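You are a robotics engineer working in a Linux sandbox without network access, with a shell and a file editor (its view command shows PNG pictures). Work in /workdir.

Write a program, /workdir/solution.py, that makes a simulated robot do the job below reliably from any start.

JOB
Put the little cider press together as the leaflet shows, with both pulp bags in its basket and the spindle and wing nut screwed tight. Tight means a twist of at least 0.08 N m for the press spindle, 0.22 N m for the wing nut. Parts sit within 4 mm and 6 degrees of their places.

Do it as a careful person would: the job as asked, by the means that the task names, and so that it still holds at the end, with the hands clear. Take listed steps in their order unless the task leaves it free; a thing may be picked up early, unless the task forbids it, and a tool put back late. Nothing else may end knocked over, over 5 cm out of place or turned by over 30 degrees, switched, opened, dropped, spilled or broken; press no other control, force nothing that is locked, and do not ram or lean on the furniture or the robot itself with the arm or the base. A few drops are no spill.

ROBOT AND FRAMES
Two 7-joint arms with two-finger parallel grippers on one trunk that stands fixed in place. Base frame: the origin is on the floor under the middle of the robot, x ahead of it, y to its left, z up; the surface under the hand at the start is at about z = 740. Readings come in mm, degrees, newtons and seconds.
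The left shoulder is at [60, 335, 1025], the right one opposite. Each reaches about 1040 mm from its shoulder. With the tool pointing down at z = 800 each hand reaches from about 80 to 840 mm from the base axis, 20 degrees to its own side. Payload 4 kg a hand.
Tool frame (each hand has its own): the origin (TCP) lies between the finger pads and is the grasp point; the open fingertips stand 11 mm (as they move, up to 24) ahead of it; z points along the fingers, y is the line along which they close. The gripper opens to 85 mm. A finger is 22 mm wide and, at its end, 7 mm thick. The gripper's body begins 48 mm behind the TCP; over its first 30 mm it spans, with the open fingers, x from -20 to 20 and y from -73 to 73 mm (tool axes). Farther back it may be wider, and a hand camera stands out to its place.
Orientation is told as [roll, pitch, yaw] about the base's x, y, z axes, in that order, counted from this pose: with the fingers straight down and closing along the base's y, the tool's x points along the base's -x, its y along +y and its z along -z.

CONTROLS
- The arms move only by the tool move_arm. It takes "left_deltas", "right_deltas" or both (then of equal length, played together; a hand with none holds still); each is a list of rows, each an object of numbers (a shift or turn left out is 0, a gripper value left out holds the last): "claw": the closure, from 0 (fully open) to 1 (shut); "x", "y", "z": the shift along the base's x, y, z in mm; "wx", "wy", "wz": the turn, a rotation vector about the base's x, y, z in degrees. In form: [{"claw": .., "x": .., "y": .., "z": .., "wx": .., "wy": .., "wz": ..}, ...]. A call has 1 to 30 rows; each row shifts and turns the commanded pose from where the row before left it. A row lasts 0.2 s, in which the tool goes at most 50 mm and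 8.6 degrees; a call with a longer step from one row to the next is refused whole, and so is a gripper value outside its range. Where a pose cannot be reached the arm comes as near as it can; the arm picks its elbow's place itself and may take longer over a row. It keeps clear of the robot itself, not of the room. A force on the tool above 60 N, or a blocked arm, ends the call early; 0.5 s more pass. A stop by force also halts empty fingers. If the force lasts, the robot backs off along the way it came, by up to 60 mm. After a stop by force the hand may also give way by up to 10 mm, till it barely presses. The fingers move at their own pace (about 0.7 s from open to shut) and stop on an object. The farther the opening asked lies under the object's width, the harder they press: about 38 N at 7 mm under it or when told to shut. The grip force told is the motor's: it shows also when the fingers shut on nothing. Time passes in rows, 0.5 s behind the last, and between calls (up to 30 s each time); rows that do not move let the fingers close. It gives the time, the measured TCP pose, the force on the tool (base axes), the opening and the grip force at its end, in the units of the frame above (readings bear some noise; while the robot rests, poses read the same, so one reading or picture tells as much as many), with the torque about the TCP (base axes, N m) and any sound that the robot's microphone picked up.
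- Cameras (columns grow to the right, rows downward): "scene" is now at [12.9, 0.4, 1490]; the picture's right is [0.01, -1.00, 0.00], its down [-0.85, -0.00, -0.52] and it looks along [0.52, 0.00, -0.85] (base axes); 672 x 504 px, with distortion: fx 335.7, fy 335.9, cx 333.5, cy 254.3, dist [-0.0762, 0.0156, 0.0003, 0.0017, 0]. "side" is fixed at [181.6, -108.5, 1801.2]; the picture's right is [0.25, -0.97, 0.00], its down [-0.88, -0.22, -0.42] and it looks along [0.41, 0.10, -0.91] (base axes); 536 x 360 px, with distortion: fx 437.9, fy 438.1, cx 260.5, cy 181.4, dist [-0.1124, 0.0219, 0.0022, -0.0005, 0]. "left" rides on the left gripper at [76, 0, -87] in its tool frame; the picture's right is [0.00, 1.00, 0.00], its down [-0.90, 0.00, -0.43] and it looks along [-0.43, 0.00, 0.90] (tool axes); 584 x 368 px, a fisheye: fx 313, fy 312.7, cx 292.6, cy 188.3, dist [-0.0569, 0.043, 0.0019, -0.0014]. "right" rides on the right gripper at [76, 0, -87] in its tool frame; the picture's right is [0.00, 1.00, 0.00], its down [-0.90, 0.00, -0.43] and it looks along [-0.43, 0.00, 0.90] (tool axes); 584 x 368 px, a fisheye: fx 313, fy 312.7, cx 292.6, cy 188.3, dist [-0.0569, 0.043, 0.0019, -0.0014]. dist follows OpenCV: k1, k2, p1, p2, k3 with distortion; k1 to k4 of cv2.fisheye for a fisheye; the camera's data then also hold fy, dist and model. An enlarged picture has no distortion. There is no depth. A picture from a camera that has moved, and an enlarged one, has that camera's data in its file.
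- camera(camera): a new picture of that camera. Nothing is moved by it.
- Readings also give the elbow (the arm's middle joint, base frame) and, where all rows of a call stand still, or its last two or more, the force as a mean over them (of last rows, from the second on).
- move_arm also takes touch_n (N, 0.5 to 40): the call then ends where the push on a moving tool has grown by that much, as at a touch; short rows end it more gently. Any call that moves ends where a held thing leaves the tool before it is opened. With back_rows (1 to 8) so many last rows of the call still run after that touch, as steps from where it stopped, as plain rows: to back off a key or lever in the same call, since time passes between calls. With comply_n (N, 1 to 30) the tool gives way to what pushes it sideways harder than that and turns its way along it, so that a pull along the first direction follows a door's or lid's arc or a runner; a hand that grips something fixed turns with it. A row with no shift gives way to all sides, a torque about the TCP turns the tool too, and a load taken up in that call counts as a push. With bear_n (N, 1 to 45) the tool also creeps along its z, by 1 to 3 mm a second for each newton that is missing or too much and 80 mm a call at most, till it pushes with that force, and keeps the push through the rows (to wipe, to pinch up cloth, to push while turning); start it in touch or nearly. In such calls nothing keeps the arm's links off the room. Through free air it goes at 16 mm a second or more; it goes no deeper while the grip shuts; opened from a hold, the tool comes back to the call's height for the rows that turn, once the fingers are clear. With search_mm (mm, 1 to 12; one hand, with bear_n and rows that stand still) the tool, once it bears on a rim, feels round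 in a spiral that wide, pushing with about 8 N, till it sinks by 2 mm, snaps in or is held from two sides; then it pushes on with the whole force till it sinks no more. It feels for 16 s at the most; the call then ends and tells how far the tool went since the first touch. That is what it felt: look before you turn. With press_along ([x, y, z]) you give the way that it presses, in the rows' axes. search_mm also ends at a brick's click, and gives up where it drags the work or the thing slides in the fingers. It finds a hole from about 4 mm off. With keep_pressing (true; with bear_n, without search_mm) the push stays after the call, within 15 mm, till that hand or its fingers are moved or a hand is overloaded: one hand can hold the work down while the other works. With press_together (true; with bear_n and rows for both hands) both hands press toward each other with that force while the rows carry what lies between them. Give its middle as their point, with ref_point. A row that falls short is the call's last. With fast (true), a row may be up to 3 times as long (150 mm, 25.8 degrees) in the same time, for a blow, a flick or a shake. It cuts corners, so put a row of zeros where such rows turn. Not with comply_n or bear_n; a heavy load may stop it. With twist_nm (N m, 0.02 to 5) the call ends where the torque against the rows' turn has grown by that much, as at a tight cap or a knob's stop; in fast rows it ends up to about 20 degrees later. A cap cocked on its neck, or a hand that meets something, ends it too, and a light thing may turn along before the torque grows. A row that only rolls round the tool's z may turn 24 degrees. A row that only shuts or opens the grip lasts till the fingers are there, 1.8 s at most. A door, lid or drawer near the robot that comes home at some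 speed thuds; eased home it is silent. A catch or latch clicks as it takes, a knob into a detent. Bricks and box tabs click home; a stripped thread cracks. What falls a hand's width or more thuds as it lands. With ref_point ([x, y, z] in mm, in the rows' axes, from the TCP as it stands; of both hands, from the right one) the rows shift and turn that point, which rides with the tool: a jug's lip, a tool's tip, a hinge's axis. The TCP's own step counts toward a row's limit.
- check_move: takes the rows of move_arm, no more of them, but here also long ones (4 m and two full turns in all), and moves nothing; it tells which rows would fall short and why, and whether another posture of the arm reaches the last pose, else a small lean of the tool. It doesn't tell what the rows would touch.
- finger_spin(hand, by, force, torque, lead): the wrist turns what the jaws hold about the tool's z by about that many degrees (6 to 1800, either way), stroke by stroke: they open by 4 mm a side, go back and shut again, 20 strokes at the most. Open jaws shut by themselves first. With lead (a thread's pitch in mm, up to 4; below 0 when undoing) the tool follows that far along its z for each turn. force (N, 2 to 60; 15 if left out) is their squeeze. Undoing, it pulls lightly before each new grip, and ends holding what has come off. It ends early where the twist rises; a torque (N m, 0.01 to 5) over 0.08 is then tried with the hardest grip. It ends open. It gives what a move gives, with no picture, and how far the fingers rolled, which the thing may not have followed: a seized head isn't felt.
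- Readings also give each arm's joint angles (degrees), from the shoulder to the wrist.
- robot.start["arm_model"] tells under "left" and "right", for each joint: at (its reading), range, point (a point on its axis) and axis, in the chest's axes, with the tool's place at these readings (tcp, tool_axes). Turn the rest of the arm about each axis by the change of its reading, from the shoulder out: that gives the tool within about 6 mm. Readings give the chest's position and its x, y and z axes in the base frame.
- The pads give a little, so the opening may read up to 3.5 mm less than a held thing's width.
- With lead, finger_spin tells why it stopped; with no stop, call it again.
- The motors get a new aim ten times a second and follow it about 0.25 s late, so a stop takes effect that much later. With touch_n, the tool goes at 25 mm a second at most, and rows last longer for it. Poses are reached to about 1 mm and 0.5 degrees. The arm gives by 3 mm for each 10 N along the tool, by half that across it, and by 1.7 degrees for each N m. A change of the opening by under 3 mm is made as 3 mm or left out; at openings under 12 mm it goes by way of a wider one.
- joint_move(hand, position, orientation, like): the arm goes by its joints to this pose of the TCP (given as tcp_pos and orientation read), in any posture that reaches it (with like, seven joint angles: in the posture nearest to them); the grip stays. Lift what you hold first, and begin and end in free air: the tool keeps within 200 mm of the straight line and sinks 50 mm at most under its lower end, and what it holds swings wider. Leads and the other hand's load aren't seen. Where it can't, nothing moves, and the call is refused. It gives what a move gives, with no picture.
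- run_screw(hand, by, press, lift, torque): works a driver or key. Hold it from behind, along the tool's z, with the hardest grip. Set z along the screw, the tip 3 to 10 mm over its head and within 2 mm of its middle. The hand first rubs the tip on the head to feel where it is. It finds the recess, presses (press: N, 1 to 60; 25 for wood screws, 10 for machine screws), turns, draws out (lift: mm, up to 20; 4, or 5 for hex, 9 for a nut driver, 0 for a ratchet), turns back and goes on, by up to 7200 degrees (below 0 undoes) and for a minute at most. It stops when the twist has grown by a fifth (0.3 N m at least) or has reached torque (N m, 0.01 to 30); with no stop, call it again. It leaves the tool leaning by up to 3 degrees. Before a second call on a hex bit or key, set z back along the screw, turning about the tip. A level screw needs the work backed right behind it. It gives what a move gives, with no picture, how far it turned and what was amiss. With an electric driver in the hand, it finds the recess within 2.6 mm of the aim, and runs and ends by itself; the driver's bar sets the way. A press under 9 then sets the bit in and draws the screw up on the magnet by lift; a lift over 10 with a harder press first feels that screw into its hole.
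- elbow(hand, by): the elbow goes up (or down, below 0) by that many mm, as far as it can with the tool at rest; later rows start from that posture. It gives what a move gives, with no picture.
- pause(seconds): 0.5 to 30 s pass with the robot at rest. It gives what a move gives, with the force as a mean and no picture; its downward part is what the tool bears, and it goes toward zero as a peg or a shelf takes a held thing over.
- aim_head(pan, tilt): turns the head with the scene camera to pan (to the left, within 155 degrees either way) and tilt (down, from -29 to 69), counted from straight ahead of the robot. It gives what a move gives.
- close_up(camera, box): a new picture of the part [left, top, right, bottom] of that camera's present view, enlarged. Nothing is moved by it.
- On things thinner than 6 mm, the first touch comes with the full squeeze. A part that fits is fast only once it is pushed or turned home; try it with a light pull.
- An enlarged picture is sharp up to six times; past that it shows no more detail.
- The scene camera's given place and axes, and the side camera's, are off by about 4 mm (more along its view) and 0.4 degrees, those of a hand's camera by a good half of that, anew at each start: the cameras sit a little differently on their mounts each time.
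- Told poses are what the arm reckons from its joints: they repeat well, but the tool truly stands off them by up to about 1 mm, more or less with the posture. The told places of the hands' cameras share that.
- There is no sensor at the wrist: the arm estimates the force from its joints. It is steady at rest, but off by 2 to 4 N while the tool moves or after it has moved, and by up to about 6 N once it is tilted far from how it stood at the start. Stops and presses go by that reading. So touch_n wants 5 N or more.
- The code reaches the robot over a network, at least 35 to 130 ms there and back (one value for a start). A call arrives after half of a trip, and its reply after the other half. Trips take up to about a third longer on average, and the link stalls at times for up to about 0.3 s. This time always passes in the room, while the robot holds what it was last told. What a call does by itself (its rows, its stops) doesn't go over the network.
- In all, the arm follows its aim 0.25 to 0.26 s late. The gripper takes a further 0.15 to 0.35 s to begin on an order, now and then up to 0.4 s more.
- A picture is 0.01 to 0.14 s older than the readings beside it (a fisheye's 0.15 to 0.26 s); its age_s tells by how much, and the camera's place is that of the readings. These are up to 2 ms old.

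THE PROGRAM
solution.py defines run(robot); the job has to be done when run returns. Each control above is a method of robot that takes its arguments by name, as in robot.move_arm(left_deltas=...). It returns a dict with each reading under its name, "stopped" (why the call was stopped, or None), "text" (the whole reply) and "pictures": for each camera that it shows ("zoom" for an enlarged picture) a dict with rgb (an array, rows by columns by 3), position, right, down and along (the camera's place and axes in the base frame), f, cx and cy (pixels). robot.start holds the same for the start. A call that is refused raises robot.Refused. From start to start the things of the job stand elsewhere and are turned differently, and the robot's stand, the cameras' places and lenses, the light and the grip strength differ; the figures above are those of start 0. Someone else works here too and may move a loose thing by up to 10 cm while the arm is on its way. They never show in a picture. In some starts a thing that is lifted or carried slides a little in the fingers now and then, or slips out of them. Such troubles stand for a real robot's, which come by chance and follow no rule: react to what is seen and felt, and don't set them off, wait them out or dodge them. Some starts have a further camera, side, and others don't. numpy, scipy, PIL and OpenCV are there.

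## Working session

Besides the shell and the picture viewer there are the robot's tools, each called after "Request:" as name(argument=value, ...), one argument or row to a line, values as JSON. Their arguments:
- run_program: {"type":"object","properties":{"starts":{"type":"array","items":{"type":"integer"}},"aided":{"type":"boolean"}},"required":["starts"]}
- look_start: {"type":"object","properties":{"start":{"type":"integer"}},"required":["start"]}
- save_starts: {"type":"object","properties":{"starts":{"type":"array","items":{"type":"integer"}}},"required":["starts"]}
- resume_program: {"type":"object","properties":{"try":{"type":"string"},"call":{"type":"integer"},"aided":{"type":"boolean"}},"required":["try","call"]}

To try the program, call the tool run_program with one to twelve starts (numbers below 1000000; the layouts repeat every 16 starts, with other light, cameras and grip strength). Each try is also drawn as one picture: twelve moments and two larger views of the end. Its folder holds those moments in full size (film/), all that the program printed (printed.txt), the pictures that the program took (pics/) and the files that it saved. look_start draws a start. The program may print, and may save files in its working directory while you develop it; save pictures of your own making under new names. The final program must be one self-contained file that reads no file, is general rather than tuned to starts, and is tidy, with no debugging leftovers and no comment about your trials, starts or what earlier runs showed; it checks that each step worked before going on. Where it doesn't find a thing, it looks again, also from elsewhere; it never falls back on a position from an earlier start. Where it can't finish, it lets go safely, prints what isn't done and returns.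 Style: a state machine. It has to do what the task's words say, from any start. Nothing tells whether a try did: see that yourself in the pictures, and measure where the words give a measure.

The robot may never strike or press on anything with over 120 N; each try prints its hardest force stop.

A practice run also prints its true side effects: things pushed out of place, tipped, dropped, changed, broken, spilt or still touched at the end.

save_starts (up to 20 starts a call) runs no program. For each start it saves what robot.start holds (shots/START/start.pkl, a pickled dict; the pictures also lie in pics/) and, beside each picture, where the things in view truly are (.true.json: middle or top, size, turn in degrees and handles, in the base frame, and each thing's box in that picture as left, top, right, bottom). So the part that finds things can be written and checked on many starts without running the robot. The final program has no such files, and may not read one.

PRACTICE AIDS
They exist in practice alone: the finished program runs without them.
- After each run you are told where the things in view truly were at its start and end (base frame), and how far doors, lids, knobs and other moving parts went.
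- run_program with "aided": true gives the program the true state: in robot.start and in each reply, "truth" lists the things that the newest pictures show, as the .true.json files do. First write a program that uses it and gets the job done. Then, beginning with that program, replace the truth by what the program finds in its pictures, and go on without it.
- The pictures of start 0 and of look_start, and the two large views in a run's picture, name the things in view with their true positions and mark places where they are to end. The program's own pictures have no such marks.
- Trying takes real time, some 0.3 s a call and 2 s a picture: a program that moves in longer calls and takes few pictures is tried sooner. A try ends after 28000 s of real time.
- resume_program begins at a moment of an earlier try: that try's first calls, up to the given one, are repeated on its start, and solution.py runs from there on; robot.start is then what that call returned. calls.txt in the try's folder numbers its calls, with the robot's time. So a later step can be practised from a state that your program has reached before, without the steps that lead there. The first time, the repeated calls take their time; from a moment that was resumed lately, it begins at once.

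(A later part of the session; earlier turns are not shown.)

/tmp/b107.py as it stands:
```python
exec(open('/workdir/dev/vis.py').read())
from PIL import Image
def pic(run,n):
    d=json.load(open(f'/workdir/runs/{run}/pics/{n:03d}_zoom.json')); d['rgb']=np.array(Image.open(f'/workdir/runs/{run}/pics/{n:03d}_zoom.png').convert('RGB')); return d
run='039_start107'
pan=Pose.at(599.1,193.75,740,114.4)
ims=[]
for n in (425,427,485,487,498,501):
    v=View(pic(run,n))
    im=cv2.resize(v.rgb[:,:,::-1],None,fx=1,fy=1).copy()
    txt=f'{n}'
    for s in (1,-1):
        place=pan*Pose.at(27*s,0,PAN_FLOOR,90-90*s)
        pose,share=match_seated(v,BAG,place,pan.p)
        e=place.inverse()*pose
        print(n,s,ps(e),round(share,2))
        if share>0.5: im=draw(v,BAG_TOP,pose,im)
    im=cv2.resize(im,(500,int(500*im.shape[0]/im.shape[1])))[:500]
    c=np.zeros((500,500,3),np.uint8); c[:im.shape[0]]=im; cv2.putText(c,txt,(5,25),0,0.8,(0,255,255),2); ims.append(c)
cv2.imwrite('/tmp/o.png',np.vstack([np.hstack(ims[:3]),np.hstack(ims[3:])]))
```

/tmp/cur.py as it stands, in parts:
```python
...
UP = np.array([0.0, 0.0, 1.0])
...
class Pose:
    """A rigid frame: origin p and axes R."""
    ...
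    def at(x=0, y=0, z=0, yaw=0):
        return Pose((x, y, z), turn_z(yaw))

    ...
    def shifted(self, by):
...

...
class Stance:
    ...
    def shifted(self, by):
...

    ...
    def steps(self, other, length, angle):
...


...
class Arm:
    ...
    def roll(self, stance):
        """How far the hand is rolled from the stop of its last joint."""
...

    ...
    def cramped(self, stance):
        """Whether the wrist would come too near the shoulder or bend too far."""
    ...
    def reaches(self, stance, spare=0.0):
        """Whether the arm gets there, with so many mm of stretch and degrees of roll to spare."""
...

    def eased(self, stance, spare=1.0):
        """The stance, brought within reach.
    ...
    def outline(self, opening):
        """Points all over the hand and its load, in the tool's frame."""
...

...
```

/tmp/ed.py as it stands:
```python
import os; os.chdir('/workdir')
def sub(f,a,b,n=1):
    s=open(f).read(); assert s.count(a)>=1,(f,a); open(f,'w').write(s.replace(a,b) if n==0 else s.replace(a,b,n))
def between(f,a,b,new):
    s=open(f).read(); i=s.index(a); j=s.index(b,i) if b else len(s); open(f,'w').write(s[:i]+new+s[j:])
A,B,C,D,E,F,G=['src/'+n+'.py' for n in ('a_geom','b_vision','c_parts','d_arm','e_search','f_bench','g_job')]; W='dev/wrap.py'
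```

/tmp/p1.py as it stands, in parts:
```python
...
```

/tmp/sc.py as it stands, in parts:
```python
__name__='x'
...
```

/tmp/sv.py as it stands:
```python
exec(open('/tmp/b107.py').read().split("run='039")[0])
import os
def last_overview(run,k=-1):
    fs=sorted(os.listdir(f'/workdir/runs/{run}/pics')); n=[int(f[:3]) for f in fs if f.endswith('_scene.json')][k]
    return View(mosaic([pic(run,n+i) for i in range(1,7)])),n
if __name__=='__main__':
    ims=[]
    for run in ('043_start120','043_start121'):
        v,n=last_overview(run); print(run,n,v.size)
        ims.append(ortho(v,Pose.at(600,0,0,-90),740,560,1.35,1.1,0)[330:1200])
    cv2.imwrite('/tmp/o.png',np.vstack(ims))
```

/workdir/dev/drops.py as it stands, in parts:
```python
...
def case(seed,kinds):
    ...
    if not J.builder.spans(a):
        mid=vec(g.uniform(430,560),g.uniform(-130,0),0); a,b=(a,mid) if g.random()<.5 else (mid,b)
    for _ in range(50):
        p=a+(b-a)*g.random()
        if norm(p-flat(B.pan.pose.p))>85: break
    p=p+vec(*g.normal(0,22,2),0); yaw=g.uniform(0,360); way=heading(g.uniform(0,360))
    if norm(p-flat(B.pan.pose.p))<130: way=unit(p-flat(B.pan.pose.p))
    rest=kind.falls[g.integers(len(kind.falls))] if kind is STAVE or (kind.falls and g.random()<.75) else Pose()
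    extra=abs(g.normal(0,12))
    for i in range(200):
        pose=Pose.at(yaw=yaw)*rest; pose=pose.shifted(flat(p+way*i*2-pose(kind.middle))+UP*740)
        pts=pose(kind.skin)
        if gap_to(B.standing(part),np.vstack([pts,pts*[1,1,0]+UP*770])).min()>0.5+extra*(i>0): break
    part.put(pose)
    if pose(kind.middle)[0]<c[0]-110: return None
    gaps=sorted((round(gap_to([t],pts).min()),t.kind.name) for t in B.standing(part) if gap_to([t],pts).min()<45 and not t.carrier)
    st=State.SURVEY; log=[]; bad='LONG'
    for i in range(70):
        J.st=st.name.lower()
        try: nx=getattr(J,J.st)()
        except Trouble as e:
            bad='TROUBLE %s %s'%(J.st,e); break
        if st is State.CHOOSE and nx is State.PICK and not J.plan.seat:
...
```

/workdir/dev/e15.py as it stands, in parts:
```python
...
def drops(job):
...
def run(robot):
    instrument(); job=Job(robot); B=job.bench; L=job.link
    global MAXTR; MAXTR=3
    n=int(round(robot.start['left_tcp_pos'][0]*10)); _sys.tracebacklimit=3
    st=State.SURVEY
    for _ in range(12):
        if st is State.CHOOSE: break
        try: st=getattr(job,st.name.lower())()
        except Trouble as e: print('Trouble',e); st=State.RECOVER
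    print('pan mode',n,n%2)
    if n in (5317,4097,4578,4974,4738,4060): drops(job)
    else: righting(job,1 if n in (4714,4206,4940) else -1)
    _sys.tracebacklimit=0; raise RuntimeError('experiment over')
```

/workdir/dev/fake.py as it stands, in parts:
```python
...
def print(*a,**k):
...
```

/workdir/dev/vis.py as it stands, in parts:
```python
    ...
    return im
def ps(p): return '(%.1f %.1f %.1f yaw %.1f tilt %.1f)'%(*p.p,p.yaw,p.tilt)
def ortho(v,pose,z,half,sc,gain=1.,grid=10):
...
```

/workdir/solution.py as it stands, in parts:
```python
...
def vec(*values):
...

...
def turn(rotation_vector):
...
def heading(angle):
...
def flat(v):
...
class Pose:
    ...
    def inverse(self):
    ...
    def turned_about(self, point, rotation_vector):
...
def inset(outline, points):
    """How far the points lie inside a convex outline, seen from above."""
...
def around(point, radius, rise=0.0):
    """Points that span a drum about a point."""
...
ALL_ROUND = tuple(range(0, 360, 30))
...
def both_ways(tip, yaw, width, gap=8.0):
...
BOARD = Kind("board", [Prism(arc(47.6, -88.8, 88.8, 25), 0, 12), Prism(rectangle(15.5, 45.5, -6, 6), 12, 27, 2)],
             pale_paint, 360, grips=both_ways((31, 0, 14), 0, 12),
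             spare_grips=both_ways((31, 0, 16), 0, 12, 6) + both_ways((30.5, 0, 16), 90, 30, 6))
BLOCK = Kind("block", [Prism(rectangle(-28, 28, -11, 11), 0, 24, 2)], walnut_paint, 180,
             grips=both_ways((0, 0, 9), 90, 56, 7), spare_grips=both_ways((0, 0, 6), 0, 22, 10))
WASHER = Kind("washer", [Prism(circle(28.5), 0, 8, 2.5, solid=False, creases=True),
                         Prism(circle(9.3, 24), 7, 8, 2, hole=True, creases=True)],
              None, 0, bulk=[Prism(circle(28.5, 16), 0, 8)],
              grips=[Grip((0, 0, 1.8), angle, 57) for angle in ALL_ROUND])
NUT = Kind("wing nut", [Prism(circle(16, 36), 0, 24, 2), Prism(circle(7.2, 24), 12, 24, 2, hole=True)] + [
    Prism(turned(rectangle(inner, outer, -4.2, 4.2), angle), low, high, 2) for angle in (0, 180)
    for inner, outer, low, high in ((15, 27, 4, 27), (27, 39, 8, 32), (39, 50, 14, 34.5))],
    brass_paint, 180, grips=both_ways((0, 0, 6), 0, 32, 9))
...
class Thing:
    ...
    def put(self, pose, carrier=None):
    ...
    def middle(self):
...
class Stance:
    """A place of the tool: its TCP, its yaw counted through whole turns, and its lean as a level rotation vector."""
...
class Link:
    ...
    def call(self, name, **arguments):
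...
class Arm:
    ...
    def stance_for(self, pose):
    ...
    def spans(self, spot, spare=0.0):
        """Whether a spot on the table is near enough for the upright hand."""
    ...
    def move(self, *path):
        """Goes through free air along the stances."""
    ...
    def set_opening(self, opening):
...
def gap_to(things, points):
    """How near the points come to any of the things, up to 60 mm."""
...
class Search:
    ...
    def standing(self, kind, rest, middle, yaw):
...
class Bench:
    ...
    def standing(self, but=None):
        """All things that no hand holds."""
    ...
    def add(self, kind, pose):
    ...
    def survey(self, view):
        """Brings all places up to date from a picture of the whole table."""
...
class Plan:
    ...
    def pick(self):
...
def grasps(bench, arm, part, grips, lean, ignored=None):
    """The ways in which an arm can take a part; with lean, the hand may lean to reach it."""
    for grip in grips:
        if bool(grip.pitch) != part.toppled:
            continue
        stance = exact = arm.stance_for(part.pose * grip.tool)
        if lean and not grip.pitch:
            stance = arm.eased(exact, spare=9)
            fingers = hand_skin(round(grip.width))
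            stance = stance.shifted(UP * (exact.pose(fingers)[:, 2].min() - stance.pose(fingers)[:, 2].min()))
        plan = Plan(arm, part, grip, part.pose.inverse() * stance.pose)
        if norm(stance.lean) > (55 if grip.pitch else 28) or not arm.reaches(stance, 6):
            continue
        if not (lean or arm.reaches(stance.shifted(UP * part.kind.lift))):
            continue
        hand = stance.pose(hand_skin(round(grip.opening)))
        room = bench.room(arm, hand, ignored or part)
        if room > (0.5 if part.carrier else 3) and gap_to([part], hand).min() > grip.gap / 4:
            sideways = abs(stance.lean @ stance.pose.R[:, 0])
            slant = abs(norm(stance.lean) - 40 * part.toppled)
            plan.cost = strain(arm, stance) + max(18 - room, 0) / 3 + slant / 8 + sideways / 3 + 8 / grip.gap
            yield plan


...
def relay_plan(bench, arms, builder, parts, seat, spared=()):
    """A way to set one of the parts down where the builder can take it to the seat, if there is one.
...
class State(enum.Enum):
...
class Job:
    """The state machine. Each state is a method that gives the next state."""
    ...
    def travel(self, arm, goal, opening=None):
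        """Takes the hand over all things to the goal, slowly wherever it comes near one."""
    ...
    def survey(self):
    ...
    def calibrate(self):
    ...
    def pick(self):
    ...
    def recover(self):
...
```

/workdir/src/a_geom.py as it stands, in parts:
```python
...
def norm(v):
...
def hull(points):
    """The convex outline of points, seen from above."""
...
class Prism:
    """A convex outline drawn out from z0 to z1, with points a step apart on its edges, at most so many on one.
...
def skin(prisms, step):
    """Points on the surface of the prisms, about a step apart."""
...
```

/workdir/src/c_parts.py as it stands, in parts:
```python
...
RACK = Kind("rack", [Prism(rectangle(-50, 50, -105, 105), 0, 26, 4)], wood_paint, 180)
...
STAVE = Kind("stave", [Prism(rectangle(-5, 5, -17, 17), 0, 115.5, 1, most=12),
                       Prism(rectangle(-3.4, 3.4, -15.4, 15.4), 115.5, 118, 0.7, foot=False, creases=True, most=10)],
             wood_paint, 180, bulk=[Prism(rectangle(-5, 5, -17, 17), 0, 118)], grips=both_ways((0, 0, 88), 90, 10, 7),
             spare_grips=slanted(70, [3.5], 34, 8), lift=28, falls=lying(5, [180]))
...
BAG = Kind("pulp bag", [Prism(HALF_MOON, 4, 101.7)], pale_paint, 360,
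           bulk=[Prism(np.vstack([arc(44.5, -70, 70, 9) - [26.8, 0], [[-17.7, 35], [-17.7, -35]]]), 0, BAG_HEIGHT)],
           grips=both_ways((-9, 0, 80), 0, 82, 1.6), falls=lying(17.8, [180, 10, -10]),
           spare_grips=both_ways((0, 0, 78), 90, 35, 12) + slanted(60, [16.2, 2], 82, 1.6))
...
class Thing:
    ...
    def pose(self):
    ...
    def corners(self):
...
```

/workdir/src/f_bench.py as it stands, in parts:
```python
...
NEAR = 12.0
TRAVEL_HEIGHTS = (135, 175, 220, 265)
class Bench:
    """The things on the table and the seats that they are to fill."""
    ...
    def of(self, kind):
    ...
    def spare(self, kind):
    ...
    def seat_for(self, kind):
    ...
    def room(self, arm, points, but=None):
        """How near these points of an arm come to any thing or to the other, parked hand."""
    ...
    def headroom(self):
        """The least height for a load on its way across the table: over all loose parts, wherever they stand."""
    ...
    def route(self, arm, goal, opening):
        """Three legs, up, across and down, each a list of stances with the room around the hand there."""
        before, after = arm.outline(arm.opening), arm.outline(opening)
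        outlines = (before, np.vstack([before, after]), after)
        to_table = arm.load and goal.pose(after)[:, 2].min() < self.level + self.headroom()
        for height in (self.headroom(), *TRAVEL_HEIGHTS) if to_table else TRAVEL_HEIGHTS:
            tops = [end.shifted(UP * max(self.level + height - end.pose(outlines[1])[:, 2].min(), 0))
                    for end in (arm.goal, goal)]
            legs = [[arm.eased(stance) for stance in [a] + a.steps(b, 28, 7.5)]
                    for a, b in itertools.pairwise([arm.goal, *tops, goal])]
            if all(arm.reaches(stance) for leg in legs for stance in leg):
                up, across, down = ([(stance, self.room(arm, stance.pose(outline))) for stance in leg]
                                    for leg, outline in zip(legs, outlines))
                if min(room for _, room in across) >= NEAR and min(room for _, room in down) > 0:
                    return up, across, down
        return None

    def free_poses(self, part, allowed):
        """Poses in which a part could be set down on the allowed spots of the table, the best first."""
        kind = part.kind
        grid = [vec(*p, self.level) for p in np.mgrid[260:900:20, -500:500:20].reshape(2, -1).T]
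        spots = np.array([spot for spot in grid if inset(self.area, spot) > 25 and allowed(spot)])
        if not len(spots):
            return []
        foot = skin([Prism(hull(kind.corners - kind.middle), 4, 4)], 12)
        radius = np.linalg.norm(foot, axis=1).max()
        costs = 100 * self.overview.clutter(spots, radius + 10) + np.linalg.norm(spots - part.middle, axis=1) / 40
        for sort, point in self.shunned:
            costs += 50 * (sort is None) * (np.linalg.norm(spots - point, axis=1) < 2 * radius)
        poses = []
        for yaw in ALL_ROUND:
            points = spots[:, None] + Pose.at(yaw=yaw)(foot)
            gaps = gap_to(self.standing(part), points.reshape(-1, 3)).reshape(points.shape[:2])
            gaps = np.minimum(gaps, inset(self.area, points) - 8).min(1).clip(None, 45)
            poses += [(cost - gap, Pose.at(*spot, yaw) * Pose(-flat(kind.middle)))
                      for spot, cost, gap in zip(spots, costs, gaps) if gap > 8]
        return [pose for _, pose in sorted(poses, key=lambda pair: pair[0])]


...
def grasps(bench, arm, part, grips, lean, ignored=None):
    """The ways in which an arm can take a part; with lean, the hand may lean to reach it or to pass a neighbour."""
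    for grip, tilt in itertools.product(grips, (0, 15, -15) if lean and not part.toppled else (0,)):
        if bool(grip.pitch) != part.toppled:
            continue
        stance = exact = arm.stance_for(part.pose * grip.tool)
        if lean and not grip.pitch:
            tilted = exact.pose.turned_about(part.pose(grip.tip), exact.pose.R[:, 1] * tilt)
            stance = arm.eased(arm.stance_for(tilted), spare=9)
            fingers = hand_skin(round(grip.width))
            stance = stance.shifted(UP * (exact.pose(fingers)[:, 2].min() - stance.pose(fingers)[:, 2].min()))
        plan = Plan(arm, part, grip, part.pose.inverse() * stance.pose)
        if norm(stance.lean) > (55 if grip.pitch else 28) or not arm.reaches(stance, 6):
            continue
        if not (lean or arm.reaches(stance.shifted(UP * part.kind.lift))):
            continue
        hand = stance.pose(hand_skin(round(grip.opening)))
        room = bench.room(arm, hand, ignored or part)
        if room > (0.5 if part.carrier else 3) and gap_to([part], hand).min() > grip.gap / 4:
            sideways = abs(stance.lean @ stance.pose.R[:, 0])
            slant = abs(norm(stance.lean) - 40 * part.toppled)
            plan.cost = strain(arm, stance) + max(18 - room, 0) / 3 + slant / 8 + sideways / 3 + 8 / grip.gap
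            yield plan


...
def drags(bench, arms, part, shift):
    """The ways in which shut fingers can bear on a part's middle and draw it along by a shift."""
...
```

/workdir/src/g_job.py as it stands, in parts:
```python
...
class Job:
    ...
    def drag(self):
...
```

```bash
cd /workdir && cat > /tmp/p2.py <<'E'
import sys
sys.argv=['x','BAG']
__name__='y'
exec(open('/workdir/dev/drops.py').read())
orig=Bench.route
def route(self,arm,goal,opening):
    r=orig(self,arm,goal,opening)
    if r is None and arm.load:
        builtins.print('  from',rnd(arm.goal.p),round(arm.goal.yaw),rnd(arm.goal.lean),'roll %.0f'%arm.roll(arm.goal),'to',rnd(goal.p),round(goal.yaw),rnd(goal.lean),'roll %.0f'%arm.roll(goal))
        before, after = arm.outline(arm.opening), arm.outline(opening)
        outlines = (before, np.vstack([before, after]), after)
        for height in (self.headroom(), *TRAVEL_HEIGHTS):
            tops = [end.shifted(UP * max(self.level + height - end.pose(outlines[1])[:, 2].min(), 0)) for end in (arm.goal, goal)]
            legs = [[arm.eased(stance) for stance in [a] + a.steps(b, 28, 7.5)] for a, b in itertools.pairwise([arm.goal, *tops, goal])]
            builtins.print('   h',height,[''.join('.' if arm.reaches(s) else 'C' if arm.cramped(s) else 'R' for s in leg) for leg in legs],[round(min(self.room(arm,s.pose(o)) for s in leg),1) for leg,o in zip(legs,outlines)])
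    return r
Bench.route=route
for s in (119,125,141): case(s,[BAG,BAG,STAVE])
for s in (105,145):
    case(s,[BAG,BAG,STAVE]); part=[t for t in B.spare(BAG) if t.toppled][0]; builtins.print(ps(part.pose),B.area.min(0),B.area.max(0),ps(B.of(RACK)[0].pose),rnd(part.corners.min(0)),rnd(part.corners.max(0)))
E
timeout 500 python3 /tmp/p2.py
```

```text
  from [624.2, -62.9, 793.0] 57 [0.0, 0.0, 0.0] roll 92 to [723.4, 114.2, 798.0] 120 [-0.0, 0.0, 0.0] roll 138
   h 135 ['......', '..........', '......'] [60.0, 19.9, 0.0]
   h 135 ['......', '..........', '......'] [60.0, 19.9, 0.0]
   h 175 ['.......', '..........', '.......'] [60.0, 28.1, 0.0]
   h 220 ['.........', '..........', '.........'] [60.0, 60.0, 0.0]
   h 265 ['..........', '..........', '..........'] [60.0, 60.0, 0.0]
119 6 stave lying [750.0, 296.0] rpan 207 [(3, 'spindle holder'), (33, 'hoop')] TROUBLE set_down the left hand has no free way board:l>L0 block:l>L0 block:l>L15 board:l>L0
  from [400.8, 262.8, 794.7] -79 [29.5, 5.7, 0.0] roll 129 to [421.2, 130.9, 854.4] -30 [-30.0, -52.0, 0.0] roll 108
   h 135 ['.....', '..............', '.....'] [8.3, 8.3, 60.0]
   h 135 ['.....', '..............', '.....'] [8.3, 8.3, 60.0]
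   h 175 ['.......', '..............', '.......'] [8.3, 8.3, 60.0]
   h 220 ['........', '..............', '........'] [8.3, 8.3, 60.0]
   h 265 ['..........', '..............', '..........'] [8.3, 8.3, 60.0]
125 7 stave lying [397.0, 285.0] rpan 307 [(18, 'rack')] TROUBLE set_down the right hand has no free way stave:r>L30
  from [472.9, 256.3, 794.0] -168 [8.6, -39.1, 0.0] roll 236 to [421.8, 170.5, 857.6] -30 [-25.0, -43.3, 0.0] roll 106
   h 135 ['.....', '....................', '.....'] [7.6, 7.9, 30.7]
   h 135 ['.....', '....................', '.....'] [7.6, 7.9, 30.7]
   h 175 ['.......', '....................', '.......'] [7.6, 7.9, 30.7]
   h 220 ['........', '....................', '........'] [7.6, 7.9, 30.7]
   h 265 ['..........', '....................', '..........'] [7.6, 7.9, 30.7]
141 6 stave lying [537.0, 272.0] rpan 123 [(12, 'rack'), (17, 'pan')] TROUBLE set_down the right hand has no free way drag l 40 L15 stave:r>L40
105 4 pulp bag lying [446.0, 366.0] rpan 264 [(0, 'rack')] TROUBLE choose no hand can take the pulp bag p bag:r>L0 block:l>L0 board:l>L0 board:l>L0 asher:l>L0 g nut:l>L19 block:l>L21
(406.3 332.0 757.8 yaw 50.4 tilt 90.0) [ 273.5        -401.39703369] [724.62805176 528.24316406] (393.5 360.0 740.0 yaw 0.0 tilt 0.0) [380.9, 299.1, 740.1] [513.5, 429.2, 781.3]
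145 8 pulp bag lying [483.0, 347.0] rpan 265 [(0, 'rack')] TROUBLE choose no hand can take the pulp bag board:l>L0 asher:l>L0 block:l>L15 board:l>L22
(527.2 319.1 757.8 yaw 157.8 tilt 90.0) [ 372.5        -426.78085327] [779.4074707  499.40750122] (492.5 360.0 740.0 yaw 0.0 tilt 0.0) [418.3, 286.0, 740.1] [550.2, 411.1, 781.3]
```

```bash
cd /workdir && cat > /tmp/e3.py <<'E'
exec(open('/tmp/ed.py').read())
sub(F,'''        for height in (self.headroom(), *TRAVEL_HEIGHTS) if to_table else TRAVEL_HEIGHTS:
''','''        heights = (self.headroom(), *TRAVEL_HEIGHTS) if to_table else TRAVEL_HEIGHTS
        for least, height in itertools.product((NEAR, 2.5), heights):
''')
sub(F,"if min(room for _, room in across) >= NEAR and","if min(room for _, room in across) >= least and")
sub(F,'''        foot = skin([Prism(hull(kind.corners - kind.middle), 4, 4)], 12)
        radius = np.linalg.norm(foot, axis=1).max()
''','''        foot = skin([Prism(hull(kind.corners - kind.middle), z, z) for z in (4, 24)], 12)
        radius = np.linalg.norm(foot[:, :2], axis=1).max()
''')
E
python3 /tmp/e3.py; grep -n "^def skin" -A22 src/a_geom.py; cat dev/mk.sh; cat dev/wrap.py | head -70; timeout 400 python3 dev/drops.py BAG,BAG,STAVE - 119 125 141
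```

```text
210:def skin(prisms, step):
211-    """Points on the surface of the prisms, about a step apart."""
212-    points = []
213-    for prism in prisms:
214-        rim = Prism(prism.outline, 0, 1, step).rim
215-        rim = np.vstack([rim, prism.outline]) if len(prism.outline) < 8 else rim
216-        low, high = prism.outline.min(0), prism.outline.max(0)
217-        cap = np.mgrid[low[0] + step:high[0]:step, low[1] + step:high[1]:step].reshape(2, -1).T
218-        cap = cap[prism.distance(np.c_[cap, np.full(len(cap), prism.z0)]) == 0]
219-        levels = np.linspace(prism.z0, prism.z1, 2 + int((prism.z1 - prism.z0) / step))
220-        points += [np.c_[rim, np.full(len(rim), z)] for z in levels]
221-        points += [np.c_[cap, np.full(len(cap), z)] for z in (prism.z0, prism.z1)]
222-    return np.vstack(points)
223-
224-
225-def around(point, radius, rise=0.0):
226-    """Points that span a drum about a point."""
227-    ring = np.c_[circle(radius, 8), np.zeros(8)] + point
228-    return np.vstack([ring, ring + UP * rise])
229-
230-
231-def margin_round(points, margin):
232-    """The points, each shifted by the margin along every axis and back."""
#!/bin/bash
# usage: mk.sh [statefile] [extra python line]
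cd /workdir; cat src/[a-z]_*.py dev/dbg.py dev/wrap.py > solution.py
if [ -n "$1" ]; then n=$(basename $1 | cut -c3-6 | sed 's/^0*//'); echo "RESUME=($n,'$(base64 -w0 $1)')" >> solution.py; echo "resume at call $n"; fi
[ -n "$2" ] && echo "$2" >> solution.py
python3 -m pyflakes solution.py 2>/dev/null | head; python3 -c "import solution"

# ======== dev wrapper
import time as _time, io as _io, base64 as _b64, sys as _sys
KINDS={k.name:k for k in (PAN,LEAFLET,RACK,HOLDER,STAVE,HOOP,SPINDLE,BAG,BOARD,BLOCK,WASHER,NUT)}
_n={'calls':0,'pic':0,'t0':_time.time()}
import builtins as _bi
def print(*a,**k):
    k.pop('flush',None)
    with open('log.txt','a') as f: _bi.print(*a,file=f,**k)
    if str(a[0]).startswith(('Trouble','Not done','The press','pan','TIME','WATCH')): _bi.print('#%d'%_n['calls'],*a,**k)
def _dump(job,state):
    class P(_pk.Pickler):
        def persistent_id(s,o):
            if isinstance(o,Kind): return ('K',o.name)
            if isinstance(o,Link): return ('L',)
            if isinstance(o,View): return ('V',)
            if isinstance(o,type) and o.__name__ in globals() and o.__module__==Pose.__module__: return ('C',o.__name__)
    def enc(o,memo):
        if id(o) in memo: return ('ref',memo[id(o)])
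        if isinstance(o,Kind): return ('K',o.name)
        if isinstance(o,Link): return ('L',)
        if isinstance(o,(View,Exception)): return None
        if isinstance(o,set): return ('set',[enc(x,memo) for x in o])
        if isinstance(o,list): return ('list',[enc(x,memo) for x in o])
        if isinstance(o,tuple): return ('tuple',[enc(x,memo) for x in o])
        if isinstance(o,(Job,Bench,Arm,Thing,Pose,Stance,Plan,Seat,Grip)):
            memo[id(o)]=n=len(memo); return ('obj',n,type(o).__name__,{k:enc(v,memo) for k,v in o.__dict__.items() if k!='lens'})
        return ('raw',o)
    _pk.dump((state.name,enc(job,{})),open('st%04d_%s.pk'%(_n['calls'],state.name),'wb'))
def _load(data,link):
    name,tree=_pk.loads(data); memo={}
    def dec(t):
        if t is None: return None
        k=t[0]
        if k=='ref': return memo[t[1]]
        if k=='K': return KINDS[t[1]]
        if k=='L': return link
        if k=='set': return {dec(x) for x in t[1]}
        if k=='list': return [dec(x) for x in t[1]]
        if k=='tuple': return tuple(dec(x) for x in t[1])
        if k=='raw': return t[1]
        c=globals()[t[2]]; o=memo[t[1]]=c.__new__(c)
        for a,v in t[3].items(): o.__dict__[a]=dec(v)
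        return o
    return State[name],dec(tree)
def _rel(a,b):
    e=a.inverse()*b; return '%s %s'%(rnd(e.p),rnd(turn_vector(e.R)))
def cmp(link,th,own=False):
    t=tr(link,th.kind.name.split()[-1],th.middle) if th.kind in (STAVE,HOOP,BAG,BOARD,BLOCK) else None
    if not t: return ''
    return 'TRUE-est %s yaw %.0f tilt %.0f/%.1f'%(rnd((th.pose.R.T if own else np.eye(3))@(np.array(t[0])-th.middle),1 if own else 0),wrap(t[1]+90*(th.kind is STAVE)-th.pose.yaw,th.kind.period or 1),t[2],th.pose.tilt)
_seen={}
def _new(e):
    import re; k=re.sub(r'[-\d.]+','',e); _seen[k]=_seen.get(k,0)+1
    return _seen[k]<2 or any(w in e.lower() for w in ('sound','thud','crack','heard','click','rolled','since'))
def instrument():
    watchdog(90); last={}
    inner=Link.call
    def call(self,name,**a):
        if _time.time()-_n['t0']>LIMIT_S: print('TIME LIMIT'); raise SystemExit
        _n['calls']+=1; r=inner(self,name,**a); last['link']=self
        if a.get('twist_nm'): h='left' if 'left_deltas' in a else 'right'; print('      #%d twist T%s z%.1f'%(_n['calls'],r[h+'_wrist_torque'],r[h+'_tcp_pos'][2]))
        ex=[e for e in extra(self) if e and not e.startswith(('stopped in row','ran ')) and 'of its own' not in e and _new(e)]
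        if r.get('stopped') or ex:
            h='left' if 'left_deltas' in a or a.get('hand')=='left' else 'right'
            print('      #%d stop[%s] %s F%s T%s z%.1f %s'%(_n['calls'],h[0],str(r.get('stopped'))[:50],r.get(h+'_wrist_force'),r.get(h+'_wrist_torque'),self.readings[h+'_tcp_pos'][2],str(ex)[:200] if ex else ''))
        return r
    Link.call=call
    g=globals(); fit0=fit
    def fit_(view,prisms,pose,*a,**k):
119 6 stave lying [750.0, 296.0] rpan 207 [(3, 'spindle holder'), (33, 'hoop')] TROUBLE choose no hand can take the stave board:l>L0 block:l>L0 block:l>L0 p bag:l>L3
125 7 stave lying [397.0, 285.0] rpan 307 [(18, 'rack')] ok stave:r>L30
141 6 stave lying [537.0, 272.0] rpan 123 [(12, 'rack'), (17, 'pan')] ok drag l 40 L15 stave:r>L40
2 of 3
```

```bash
cd /workdir && python3 - <<'E'
exec(open('/tmp/ed.py').read())
sub(F,"foot = skin([Prism(hull(kind.corners - kind.middle), z, z) for z in (4, 24)], 12)","foot = skin([Prism(hull(kind.corners - kind.middle), 4, 24)], 12)")
E
cat > /tmp/exp_drag.py <<'E'

def ps(p): return '(%.1f %.1f %.1f yaw %.1f tilt %.1f)'%(*p.p,p.yaw,p.tilt)
def run(robot):
    job=Job(robot); b=job.bench
    job.survey(); job.calibrate()
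    def try_drag(part,length=70):
        pose=part.pose; others=b.standing(part)
        outline = skin([Prism(hull(part.corners), b.level + 4, b.level + 25)], 7)
        shifts=[heading(a)*length for a in range(0,360,15)]
        shifts=[s for s in shifts if inset(b.area,outline+s).min()>5 and all(gap_to(others,outline+s*k).min()>1.5 for k in np.linspace(0.1,1,8))]
        for s in sorted(shifts,key=lambda s:-gap_to(others,outline+s).min()):
            plans=list(drags(b,job.arms,part,s))
            if plans:
                job.plan=min(plans,key=lambda p:p.cost); break
        else:
            print('no drag for',part.kind.name); return
        want=part.middle+s; kind=part.kind
        print('drag',kind.name,job.plan.arm.name,'lean %.0f'%norm(job.plan.pick.lean),ps(pose),'middle',part.middle.round(1),'shift',s.round(1))
        job.drag(); job.survey()
        t=min([t for t in b.of(kind) if not t.carrier],key=lambda t:norm(t.middle-want),default=None)
        print('   after',t and ps(t.pose),t and (t.middle-want).round(1))
    def topple(kind):
        seat=b.seat_for(kind); parts=b.spare(kind)
        job.plan=relay_plan(b,job.arms,job.builder,parts,seat); arm=job.plan.arm; part=job.plan.part
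        while job.pick() is State.CHOOSE:
            job.plan=relay_plan(b,job.arms,job.builder,[part],seat); arm=job.plan.arm
        spots=np.array([vec(x,y,b.level) for x in range(400,700,20) for y in range(-400,400,20) if arm.spans(vec(x,y,0),90)])
        spot=max(spots,key=lambda p:gap_to(b.standing(),around(p+UP*25,70)).min()+gap_to(b.standing(),around(p+UP*25,30)).min()+min(inset(b.area,p),80))
        st=Stance(spot+UP*125,arm.goal.yaw)
        st=arm.stance_for(st.pose)
        job.travel(arm,st)
        axis=st.pose.R[:,1] if kind is BAG and arm.grip.width>60 else st.pose.R[:,0]
        arm.move(arm.stance_for(st.pose.turned_about(st.p,axis*30)))
        arm.load=None; b.things.remove(part); arm.set_opening(85); arm.move(arm.goal.shifted(UP*100)); b.upset.add(kind)
        job.survey()
        print('toppled',kind.name,spot,[(ps(t.pose)) for t in b.of(kind) if not t.carrier])
    for kind in (BLOCK,NUT,WASHER,BOARD):
        try: try_drag(min(b.of(kind),key=lambda t:min(norm(t.middle-a.shoulder) for a in job.arms)))
        except Trouble as t: print('T',t); job.recover(); job.survey()
    for kind in (STAVE,BAG):
        try:
            topple(kind)
            for t in [t for t in b.of(kind) if t.toppled]: try_drag(t,50)
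        except Trouble as t: print('T',t); job.recover(); job.survey()
    raise SystemError('experiment over')
E
cat src/[a-z]_*.py /tmp/exp_drag.py > solution.py && python3 -c "import solution"
```

```text
(no output)
```

Request:
run_program(
  starts=[8],
)

```text
start 8: the program crashed; ended at 282 s after 172 calls; force stops 0; side effects: none; picture: runs/044_start8/film.png
truly, at the start (base frame, mm): cider press pan middle [585.0, 92.0, 767.0], turned -16.0 degrees; oak stave middle [465.0, 435.0, 805.0], turned -90.0 degrees; oak stave middle [465.0, 385.0, 805.0], turned -90.0 degrees; oak stave middle [465.0, 335.0, 805.0], turned -90.0 degrees; oak stave middle [465.0, 285.0, 805.0], turned -90.0 degrees; oak stave middle [520.0, 435.0, 805.0], turned -90.0 degrees; oak stave middle [520.0, 385.0, 805.0], turned -90.0 degrees; oak stave middle [520.0, 335.0, 805.0], turned -90.0 degrees; oak stave middle [520.0, 285.0, 805.0], turned -90.0 degrees; basket hoop middle [712.0, 432.0, 749.0], turned -67.0 degrees; pulp bag middle [547.0, -92.0, 792.0], turned 107.0 degrees; half round board middle [609.0, -274.0, 753.0], turned -80.0 degrees; pressing block middle [564.0, -185.0, 752.0], turned -55.0 degrees; pulp bag middle [463.0, -268.0, 792.0], turned -55.0 degrees; half round board middle [471.0, -170.0, 753.0], turned -90.0 degrees; pressing block middle [450.0, -392.0, 752.0], turned -169.0 degrees
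truly, at the end (base frame, mm): cider press pan middle [585.0, 92.0, 767.0], turned -16.0 degrees; oak stave middle [465.0, 435.0, 805.0], turned -90.0 degrees; oak stave middle [465.0, 385.0, 805.0], turned -90.0 degrees; oak stave middle [465.0, 335.0, 805.0], turned -90.0 degrees; oak stave middle [445.0, -2.0, 745.0], turned -84.0 degrees; oak stave middle [520.0, 435.0, 805.0], turned -90.0 degrees; oak stave middle [520.0, 385.0, 805.0], turned -90.0 degrees; oak stave middle [520.0, 335.0, 805.0], turned -90.0 degrees; oak stave middle [520.0, 285.0, 805.0], turned -90.0 degrees; basket hoop middle [712.0, 432.0, 749.0], turned -67.0 degrees; pulp bag middle [446.0, -67.0, 792.0], turned 105.0 degrees; half round board middle [609.0, -274.0, 753.0], turned -80.0 degrees; pressing block middle [564.0, -185.0, 752.0], turned -55.0 degrees; pulp bag middle [463.0, -268.0, 792.0], turned -55.0 degrees; half round board middle [424.0, -208.0, 753.0], turned -92.0 degrees; pressing block middle [518.0, -374.0, 752.0], turned -169.0 degrees
drag block right lean 0 (448.6 -392.7 739.3 yaw 7.3 tilt 0.0) middle [ 448.6 -392.7  751.3] shift [67.6 18.1  0. ]
   after (517.5 -375.0 739.3 yaw 7.1 tilt 0.0) [ 1.3 -0.4  0. ]
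drag wing nut right lean 0 (644.8 -385.6 739.3 yaw -1.2 tilt 0.0) middle [ 644.8 -385.6  756.6] shift [-49.5  49.5   0. ]
   after (595.3 -336.4 739.3 yaw -0.9 tilt 0.0) [ 0.  -0.3  0. ]
drag washer right lean 0 (682.3 -113.4 739.3 yaw 0.0 tilt 0.0) middle [ 682.3 -113.4  743.3] shift [ 0. 70.  0.]
   after (682.7 -42.4 739.3 yaw 0.0 tilt 0.0) [0.4 1.  0. ]
drag board left lean 0 (471.2 -146.6 739.3 yaw -90.0 tilt 0.0) middle [ 471.2 -170.9  752.8] shift [-35.   60.6   0. ]
   after (424.0 -184.7 739.3 yaw -91.8 tilt 0.0) [-13.  -98.7   0. ]
toppled stave [440.         -40.         739.34405061] ['(374.0 -56.9 744.3 yaw -174.0 tilt 90.0)']
drag stave right lean 0 (374.0 -56.9 744.3 yaw -174.0 tilt 90.0) middle [432.7 -50.7 744.3] shift [12.9 48.3  0. ]
   after (388.0 -8.1 744.3 yaw -173.7 tilt 90.0) [1.1 0.8 0. ]
toppled pulp bag [ 460.         -100.          739.34405061] ['(461.8 -269.0 739.3 yaw -51.5 tilt 0.0)', '(446.0 -67.8 739.3 yaw 107.0 tilt 0.0)']
Traceback (most recent call last):
  File "solution.py", line 2153, in run
    raise SystemError('experiment over')
SystemError: experiment over
```

```bash
cd /workdir && cp /tmp/solution_run043.py solution.py; ls runs/044_start8/pics | grep -c . ; grep -n "bear_n\|aim_head" runs/044_start8/calls.txt | cut -c1-150 | head -30; ls runs/044_start8/pics | grep png | tr '\n' ' '
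```

```text
150
3:3 7.1 s aim_head
50:50 93.9 s aim_head
67:67 121.6 s aim_head
84:84 150.7 s aim_head
101:101 181.4 s aim_head
125:125 219.1 s aim_head
142:142 246.4 s aim_head
165:165 280.9 s aim_head
000_left.png 000_right.png 000_scene.png 000_side.png 005_scene.png 006_zoom.png 007_zoom.png 008_zoom.png 009_zoom.png 010_zoom.png 011_zoom.png 014_zoom.png 017_zoom.png 021_zoom.png 025_zoom.png 028_zoom.png 044_zoom.png 046_zoom.png 049_zoom.png 054_zoom.png 065_scene.png 066_zoom.png 067_zoom.png 068_zoom.png 069_zoom.png 070_zoom.png 071_zoom.png 075_zoom.png 086_scene.png 087_zoom.png 088_zoom.png 089_zoom.png 090_zoom.png 091_zoom.png 092_zoom.png 096_zoom.png 106_scene.png 107_zoom.png 108_zoom.png 109_zoom.png 110_zoom.png 111_zoom.png 112_zoom.png 116_zoom.png 126_scene.png 127_zoom.png 128_zoom.png 129_zoom.png 130_zoom.png 131_zoom.png 132_zoom.png 135_zoom.png 153_scene.png 154_zoom.png 155_zoom.png 156_zoom.png 157_zoom.png 158_zoom.png 159_zoom.png 162_zoom.png 172_scene.png 173_zoom.png 174_zoom.png 175_zoom.png 176_zoom.png 177_zoom.png 178_zoom.png 181_zoom.png 197_scene.png 198_zoom.png 199_zoom.png 200_zoom.png 201_zoom.png 202_zoom.png 203_zoom.png 
```

```bash
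cd /workdir && sed -n 84,102p runs/044_start8/calls.txt | cut -c1-150; cat > /tmp/p3.py <<'E'
__name__='x'
exec(open('/tmp/sv.py').read())
run='044_start8'
a=ortho(last_overview(run,4)[0],Pose.at(500,-150,0,-90),745,200,1.6,1.1,0); b=ortho(last_overview(run,5)[0],Pose.at(500,-150,0,-90),745,200,1.6,1.1,0)
c=cv2.resize(pic(run,116)['rgb'][:,:,::-1],(640,640))
cv2.imwrite('/tmp/o.png',np.hstack([a,c,b]))
E
timeout 200 python3 /tmp/p3.py
```

```text
84 150.7 s aim_head
85 150.8 s camera
86 150.9 s close_up
87 150.9 s close_up
88 151.0 s close_up
89 151.1 s close_up
90 151.2 s close_up
91 151.3 s close_up
92 161.5 s move_arm
93 162.9 s move_arm
94 162.9 s close_up
95 166.4 s move_arm
96 167.6 s move_arm
97 170.6 s move_arm
98 173.5 s move_arm
99 175.2 s move_arm
100 180.4 s move_arm
101 181.4 s aim_head
102 181.5 s camera
```

View /tmp/o.png

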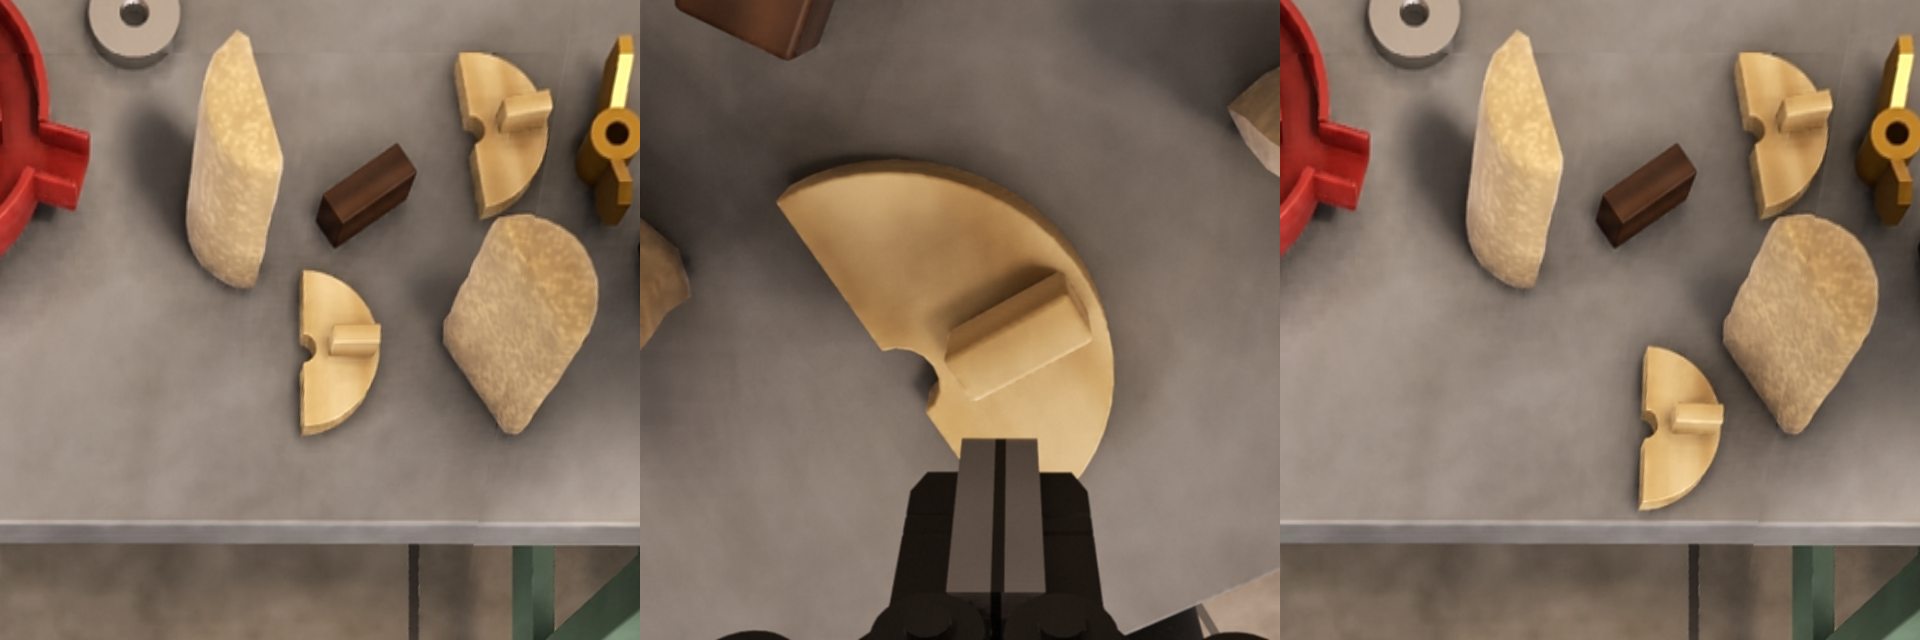

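```bash
cd /workdir && python3 - <<'E'
exec(open('/tmp/ed.py').read())
sub(F,'''    """The ways in which an arm can take a part; with lean, the hand may lean to reach it or to pass a neighbour."""
    for grip, tilt in itertools.product(grips, (0, 15, -15) if lean and not part.toppled else (0,)):
''','''    """The ways in which an arm can take a part; with lean, the hand may lean to reach it."""
    for grip in grips:
''')
sub(F,'''            tilted = exact.pose.turned_about(part.pose(grip.tip), exact.pose.R[:, 1] * tilt)
            stance = arm.eased(arm.stance_for(tilted), spare=9)
''','''            stance = arm.eased(exact, spare=9)
''')
sub(C,'''             grips=both_ways((0, 0, 9), 90, 56, 7),
             spare_grips=both_ways((0, 0, 6), 0, 22, 10) + both_ways((0, 7, 7), 90, 56) + both_ways((0, -7, 7), 90, 56))''','''             grips=both_ways((0, 0, 9), 90, 56, 7), spare_grips=both_ways((0, 0, 6), 0, 22, 10))''')
s=open('dev/drops.py').read()
s=s.replace("    part.put(pose)\n","    else: return None\n    part.put(pose)\n").replace("extra=abs(g.normal(0,12))","extra=min(abs(g.normal(0,12)),25)")
open('dev/drops.py','w').write(s)
s=open('/tmp/exp_drag.py').read()
i=s.index('    def topple(kind):')
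s=s[:i]+'''    def topple(part,angle):
        kind=BAG
        plans=[p for arm in job.arms for p in grasps(b,arm,part,BAG.grips,False)]
        job.plan=min(plans,key=lambda p:p.cost); arm=job.plan.arm
        for _ in range(3):
            if job.pick() is not State.CHOOSE: break
        spots=np.array([vec(x,y,b.level) for x in range(400,700,20) for y in range(-400,400,20) if arm.spans(vec(x,y,0),60)])
        best_=None
        for spot in sorted(spots,key=lambda p:-(gap_to(b.standing(),around(p+UP*25,70)).min()+gap_to(b.standing(),around(p+UP*25,30)).min()+min(inset(b.area,p),80)))[:40]:
            for yaw in ALL_ROUND:
                pose=Pose.at(yaw=yaw)*Pose(R=turn([0,angle,0])); pose=pose.shifted(flat(spot-pose(BAG.middle))); pose=pose.shifted(UP*(b.level+8-pose(BAG.corners)[:,2].min()))
                st=arm.stance_for(pose*part.local.inverse())
                if arm.reaches(st,15) and b.room(arm,st.pose(arm.outline(85)))>15 and b.route(arm,st,arm.opening): best_=st; break
            if best_: break
        job.travel(arm,best_)
        arm.load=None; b.things.remove(part); arm.set_opening(85); job.link.call('pause',seconds=1); arm.move(arm.eased(arm.goal.shifted(UP*100))); b.upset.add(kind)
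        job.survey()
        print('toppled',kind.name,spot,[(ps(t.pose),t.pose.R[2].round(2)) for t in b.of(kind) if not t.carrier])
        return min(b.of(kind),key=lambda t:norm(t.middle-spot))
    for angle in (45,-45):
        try:
            t=topple(min([t for t in b.of(BAG) if not t.toppled],key=lambda t:min(norm(t.middle-a.shoulder) for a in job.arms)),angle)
            if t.toppled: try_drag(t,50)
        except Trouble as t: print('T',t); job.recover(); job.survey()
    raise SystemError('experiment over')
'''
open('/tmp/exp_drag2.py','w').write(s)
E
(timeout 280 python3 dev/drops.py HOOP,BOARD,BLOCK,BLOCK,WASHER,NUT 0 90 > /tmp/d1.txt 2>&1 &  timeout 280 python3 dev/drops.py BAG,BAG,STAVE 100 200 > /tmp/d2.txt 2>&1; wait); grep -v " ok" /tmp/d1.txt /tmp/d2.txt; wc -l /tmp/d1.txt /tmp/d2.txt; grep -c drag /tmp/d1.txt /tmp/d2.txt; timeout 200 python3 /tmp/p1.py | grep State; cat src/[a-z]_*.py /tmp/exp_drag2.py > solution.py && python3 -c "import solution"
```

```text
/tmp/d1.txt:87 of 87
/tmp/d2.txt:119 6 stave lying [750.0, 296.0] rpan 207 [(3, 'spindle holder'), (33, 'hoop')] TROUBLE choose no hand can take the stave board:l>L0 block:l>L0 block:l>L0 p bag:l>L3 asher:l>L13
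/tmp/d2.txt:192 13 pulp bag lying [739.0, 51.0] rpan 159 [(6, 'pan')] TROUBLE choose no hand can take the pulp bag board:l>L0 board:l>L0 block:l>L0 asher:l>L11
/tmp/d2.txt:196 4 stave lying [742.0, 497.0] rpan 445 [(13, 'hoop')] TROUBLE choose no hand can take the stave block:l>L0 board:l>L0 board:l>L0 p bag:l>L0 asher:l>L0 g nut:l>L18 block:l>L20
/tmp/d2.txt:80 of 83
   88 /tmp/d1.txt
   84 /tmp/d2.txt
  172 total
/tmp/d1.txt:16
/tmp/d2.txt:15
State.DRAG Plan(arm=<x.Arm object at 0x7fa3aed42350>, part=<x.Thing object at 0x7fa3aedac910>, grip=None, tool=<x.Pose object at 0x7fa3ad83cef0>, goal=<x.Pose object at 0x7fa3ad83c770>, seat=None, cost=0.006458223575639484)
State.DRAG Plan(arm=<x.Arm object at 0x7fa3aed42d50>, part=<x.Thing object at 0x7fa3aedada90>, grip=None, tool=<x.Pose object at 0x7fa3aedb1f10>, goal=<x.Pose object at 0x7fa3aed67ef0>, seat=None, cost=2.732247871745217)
```

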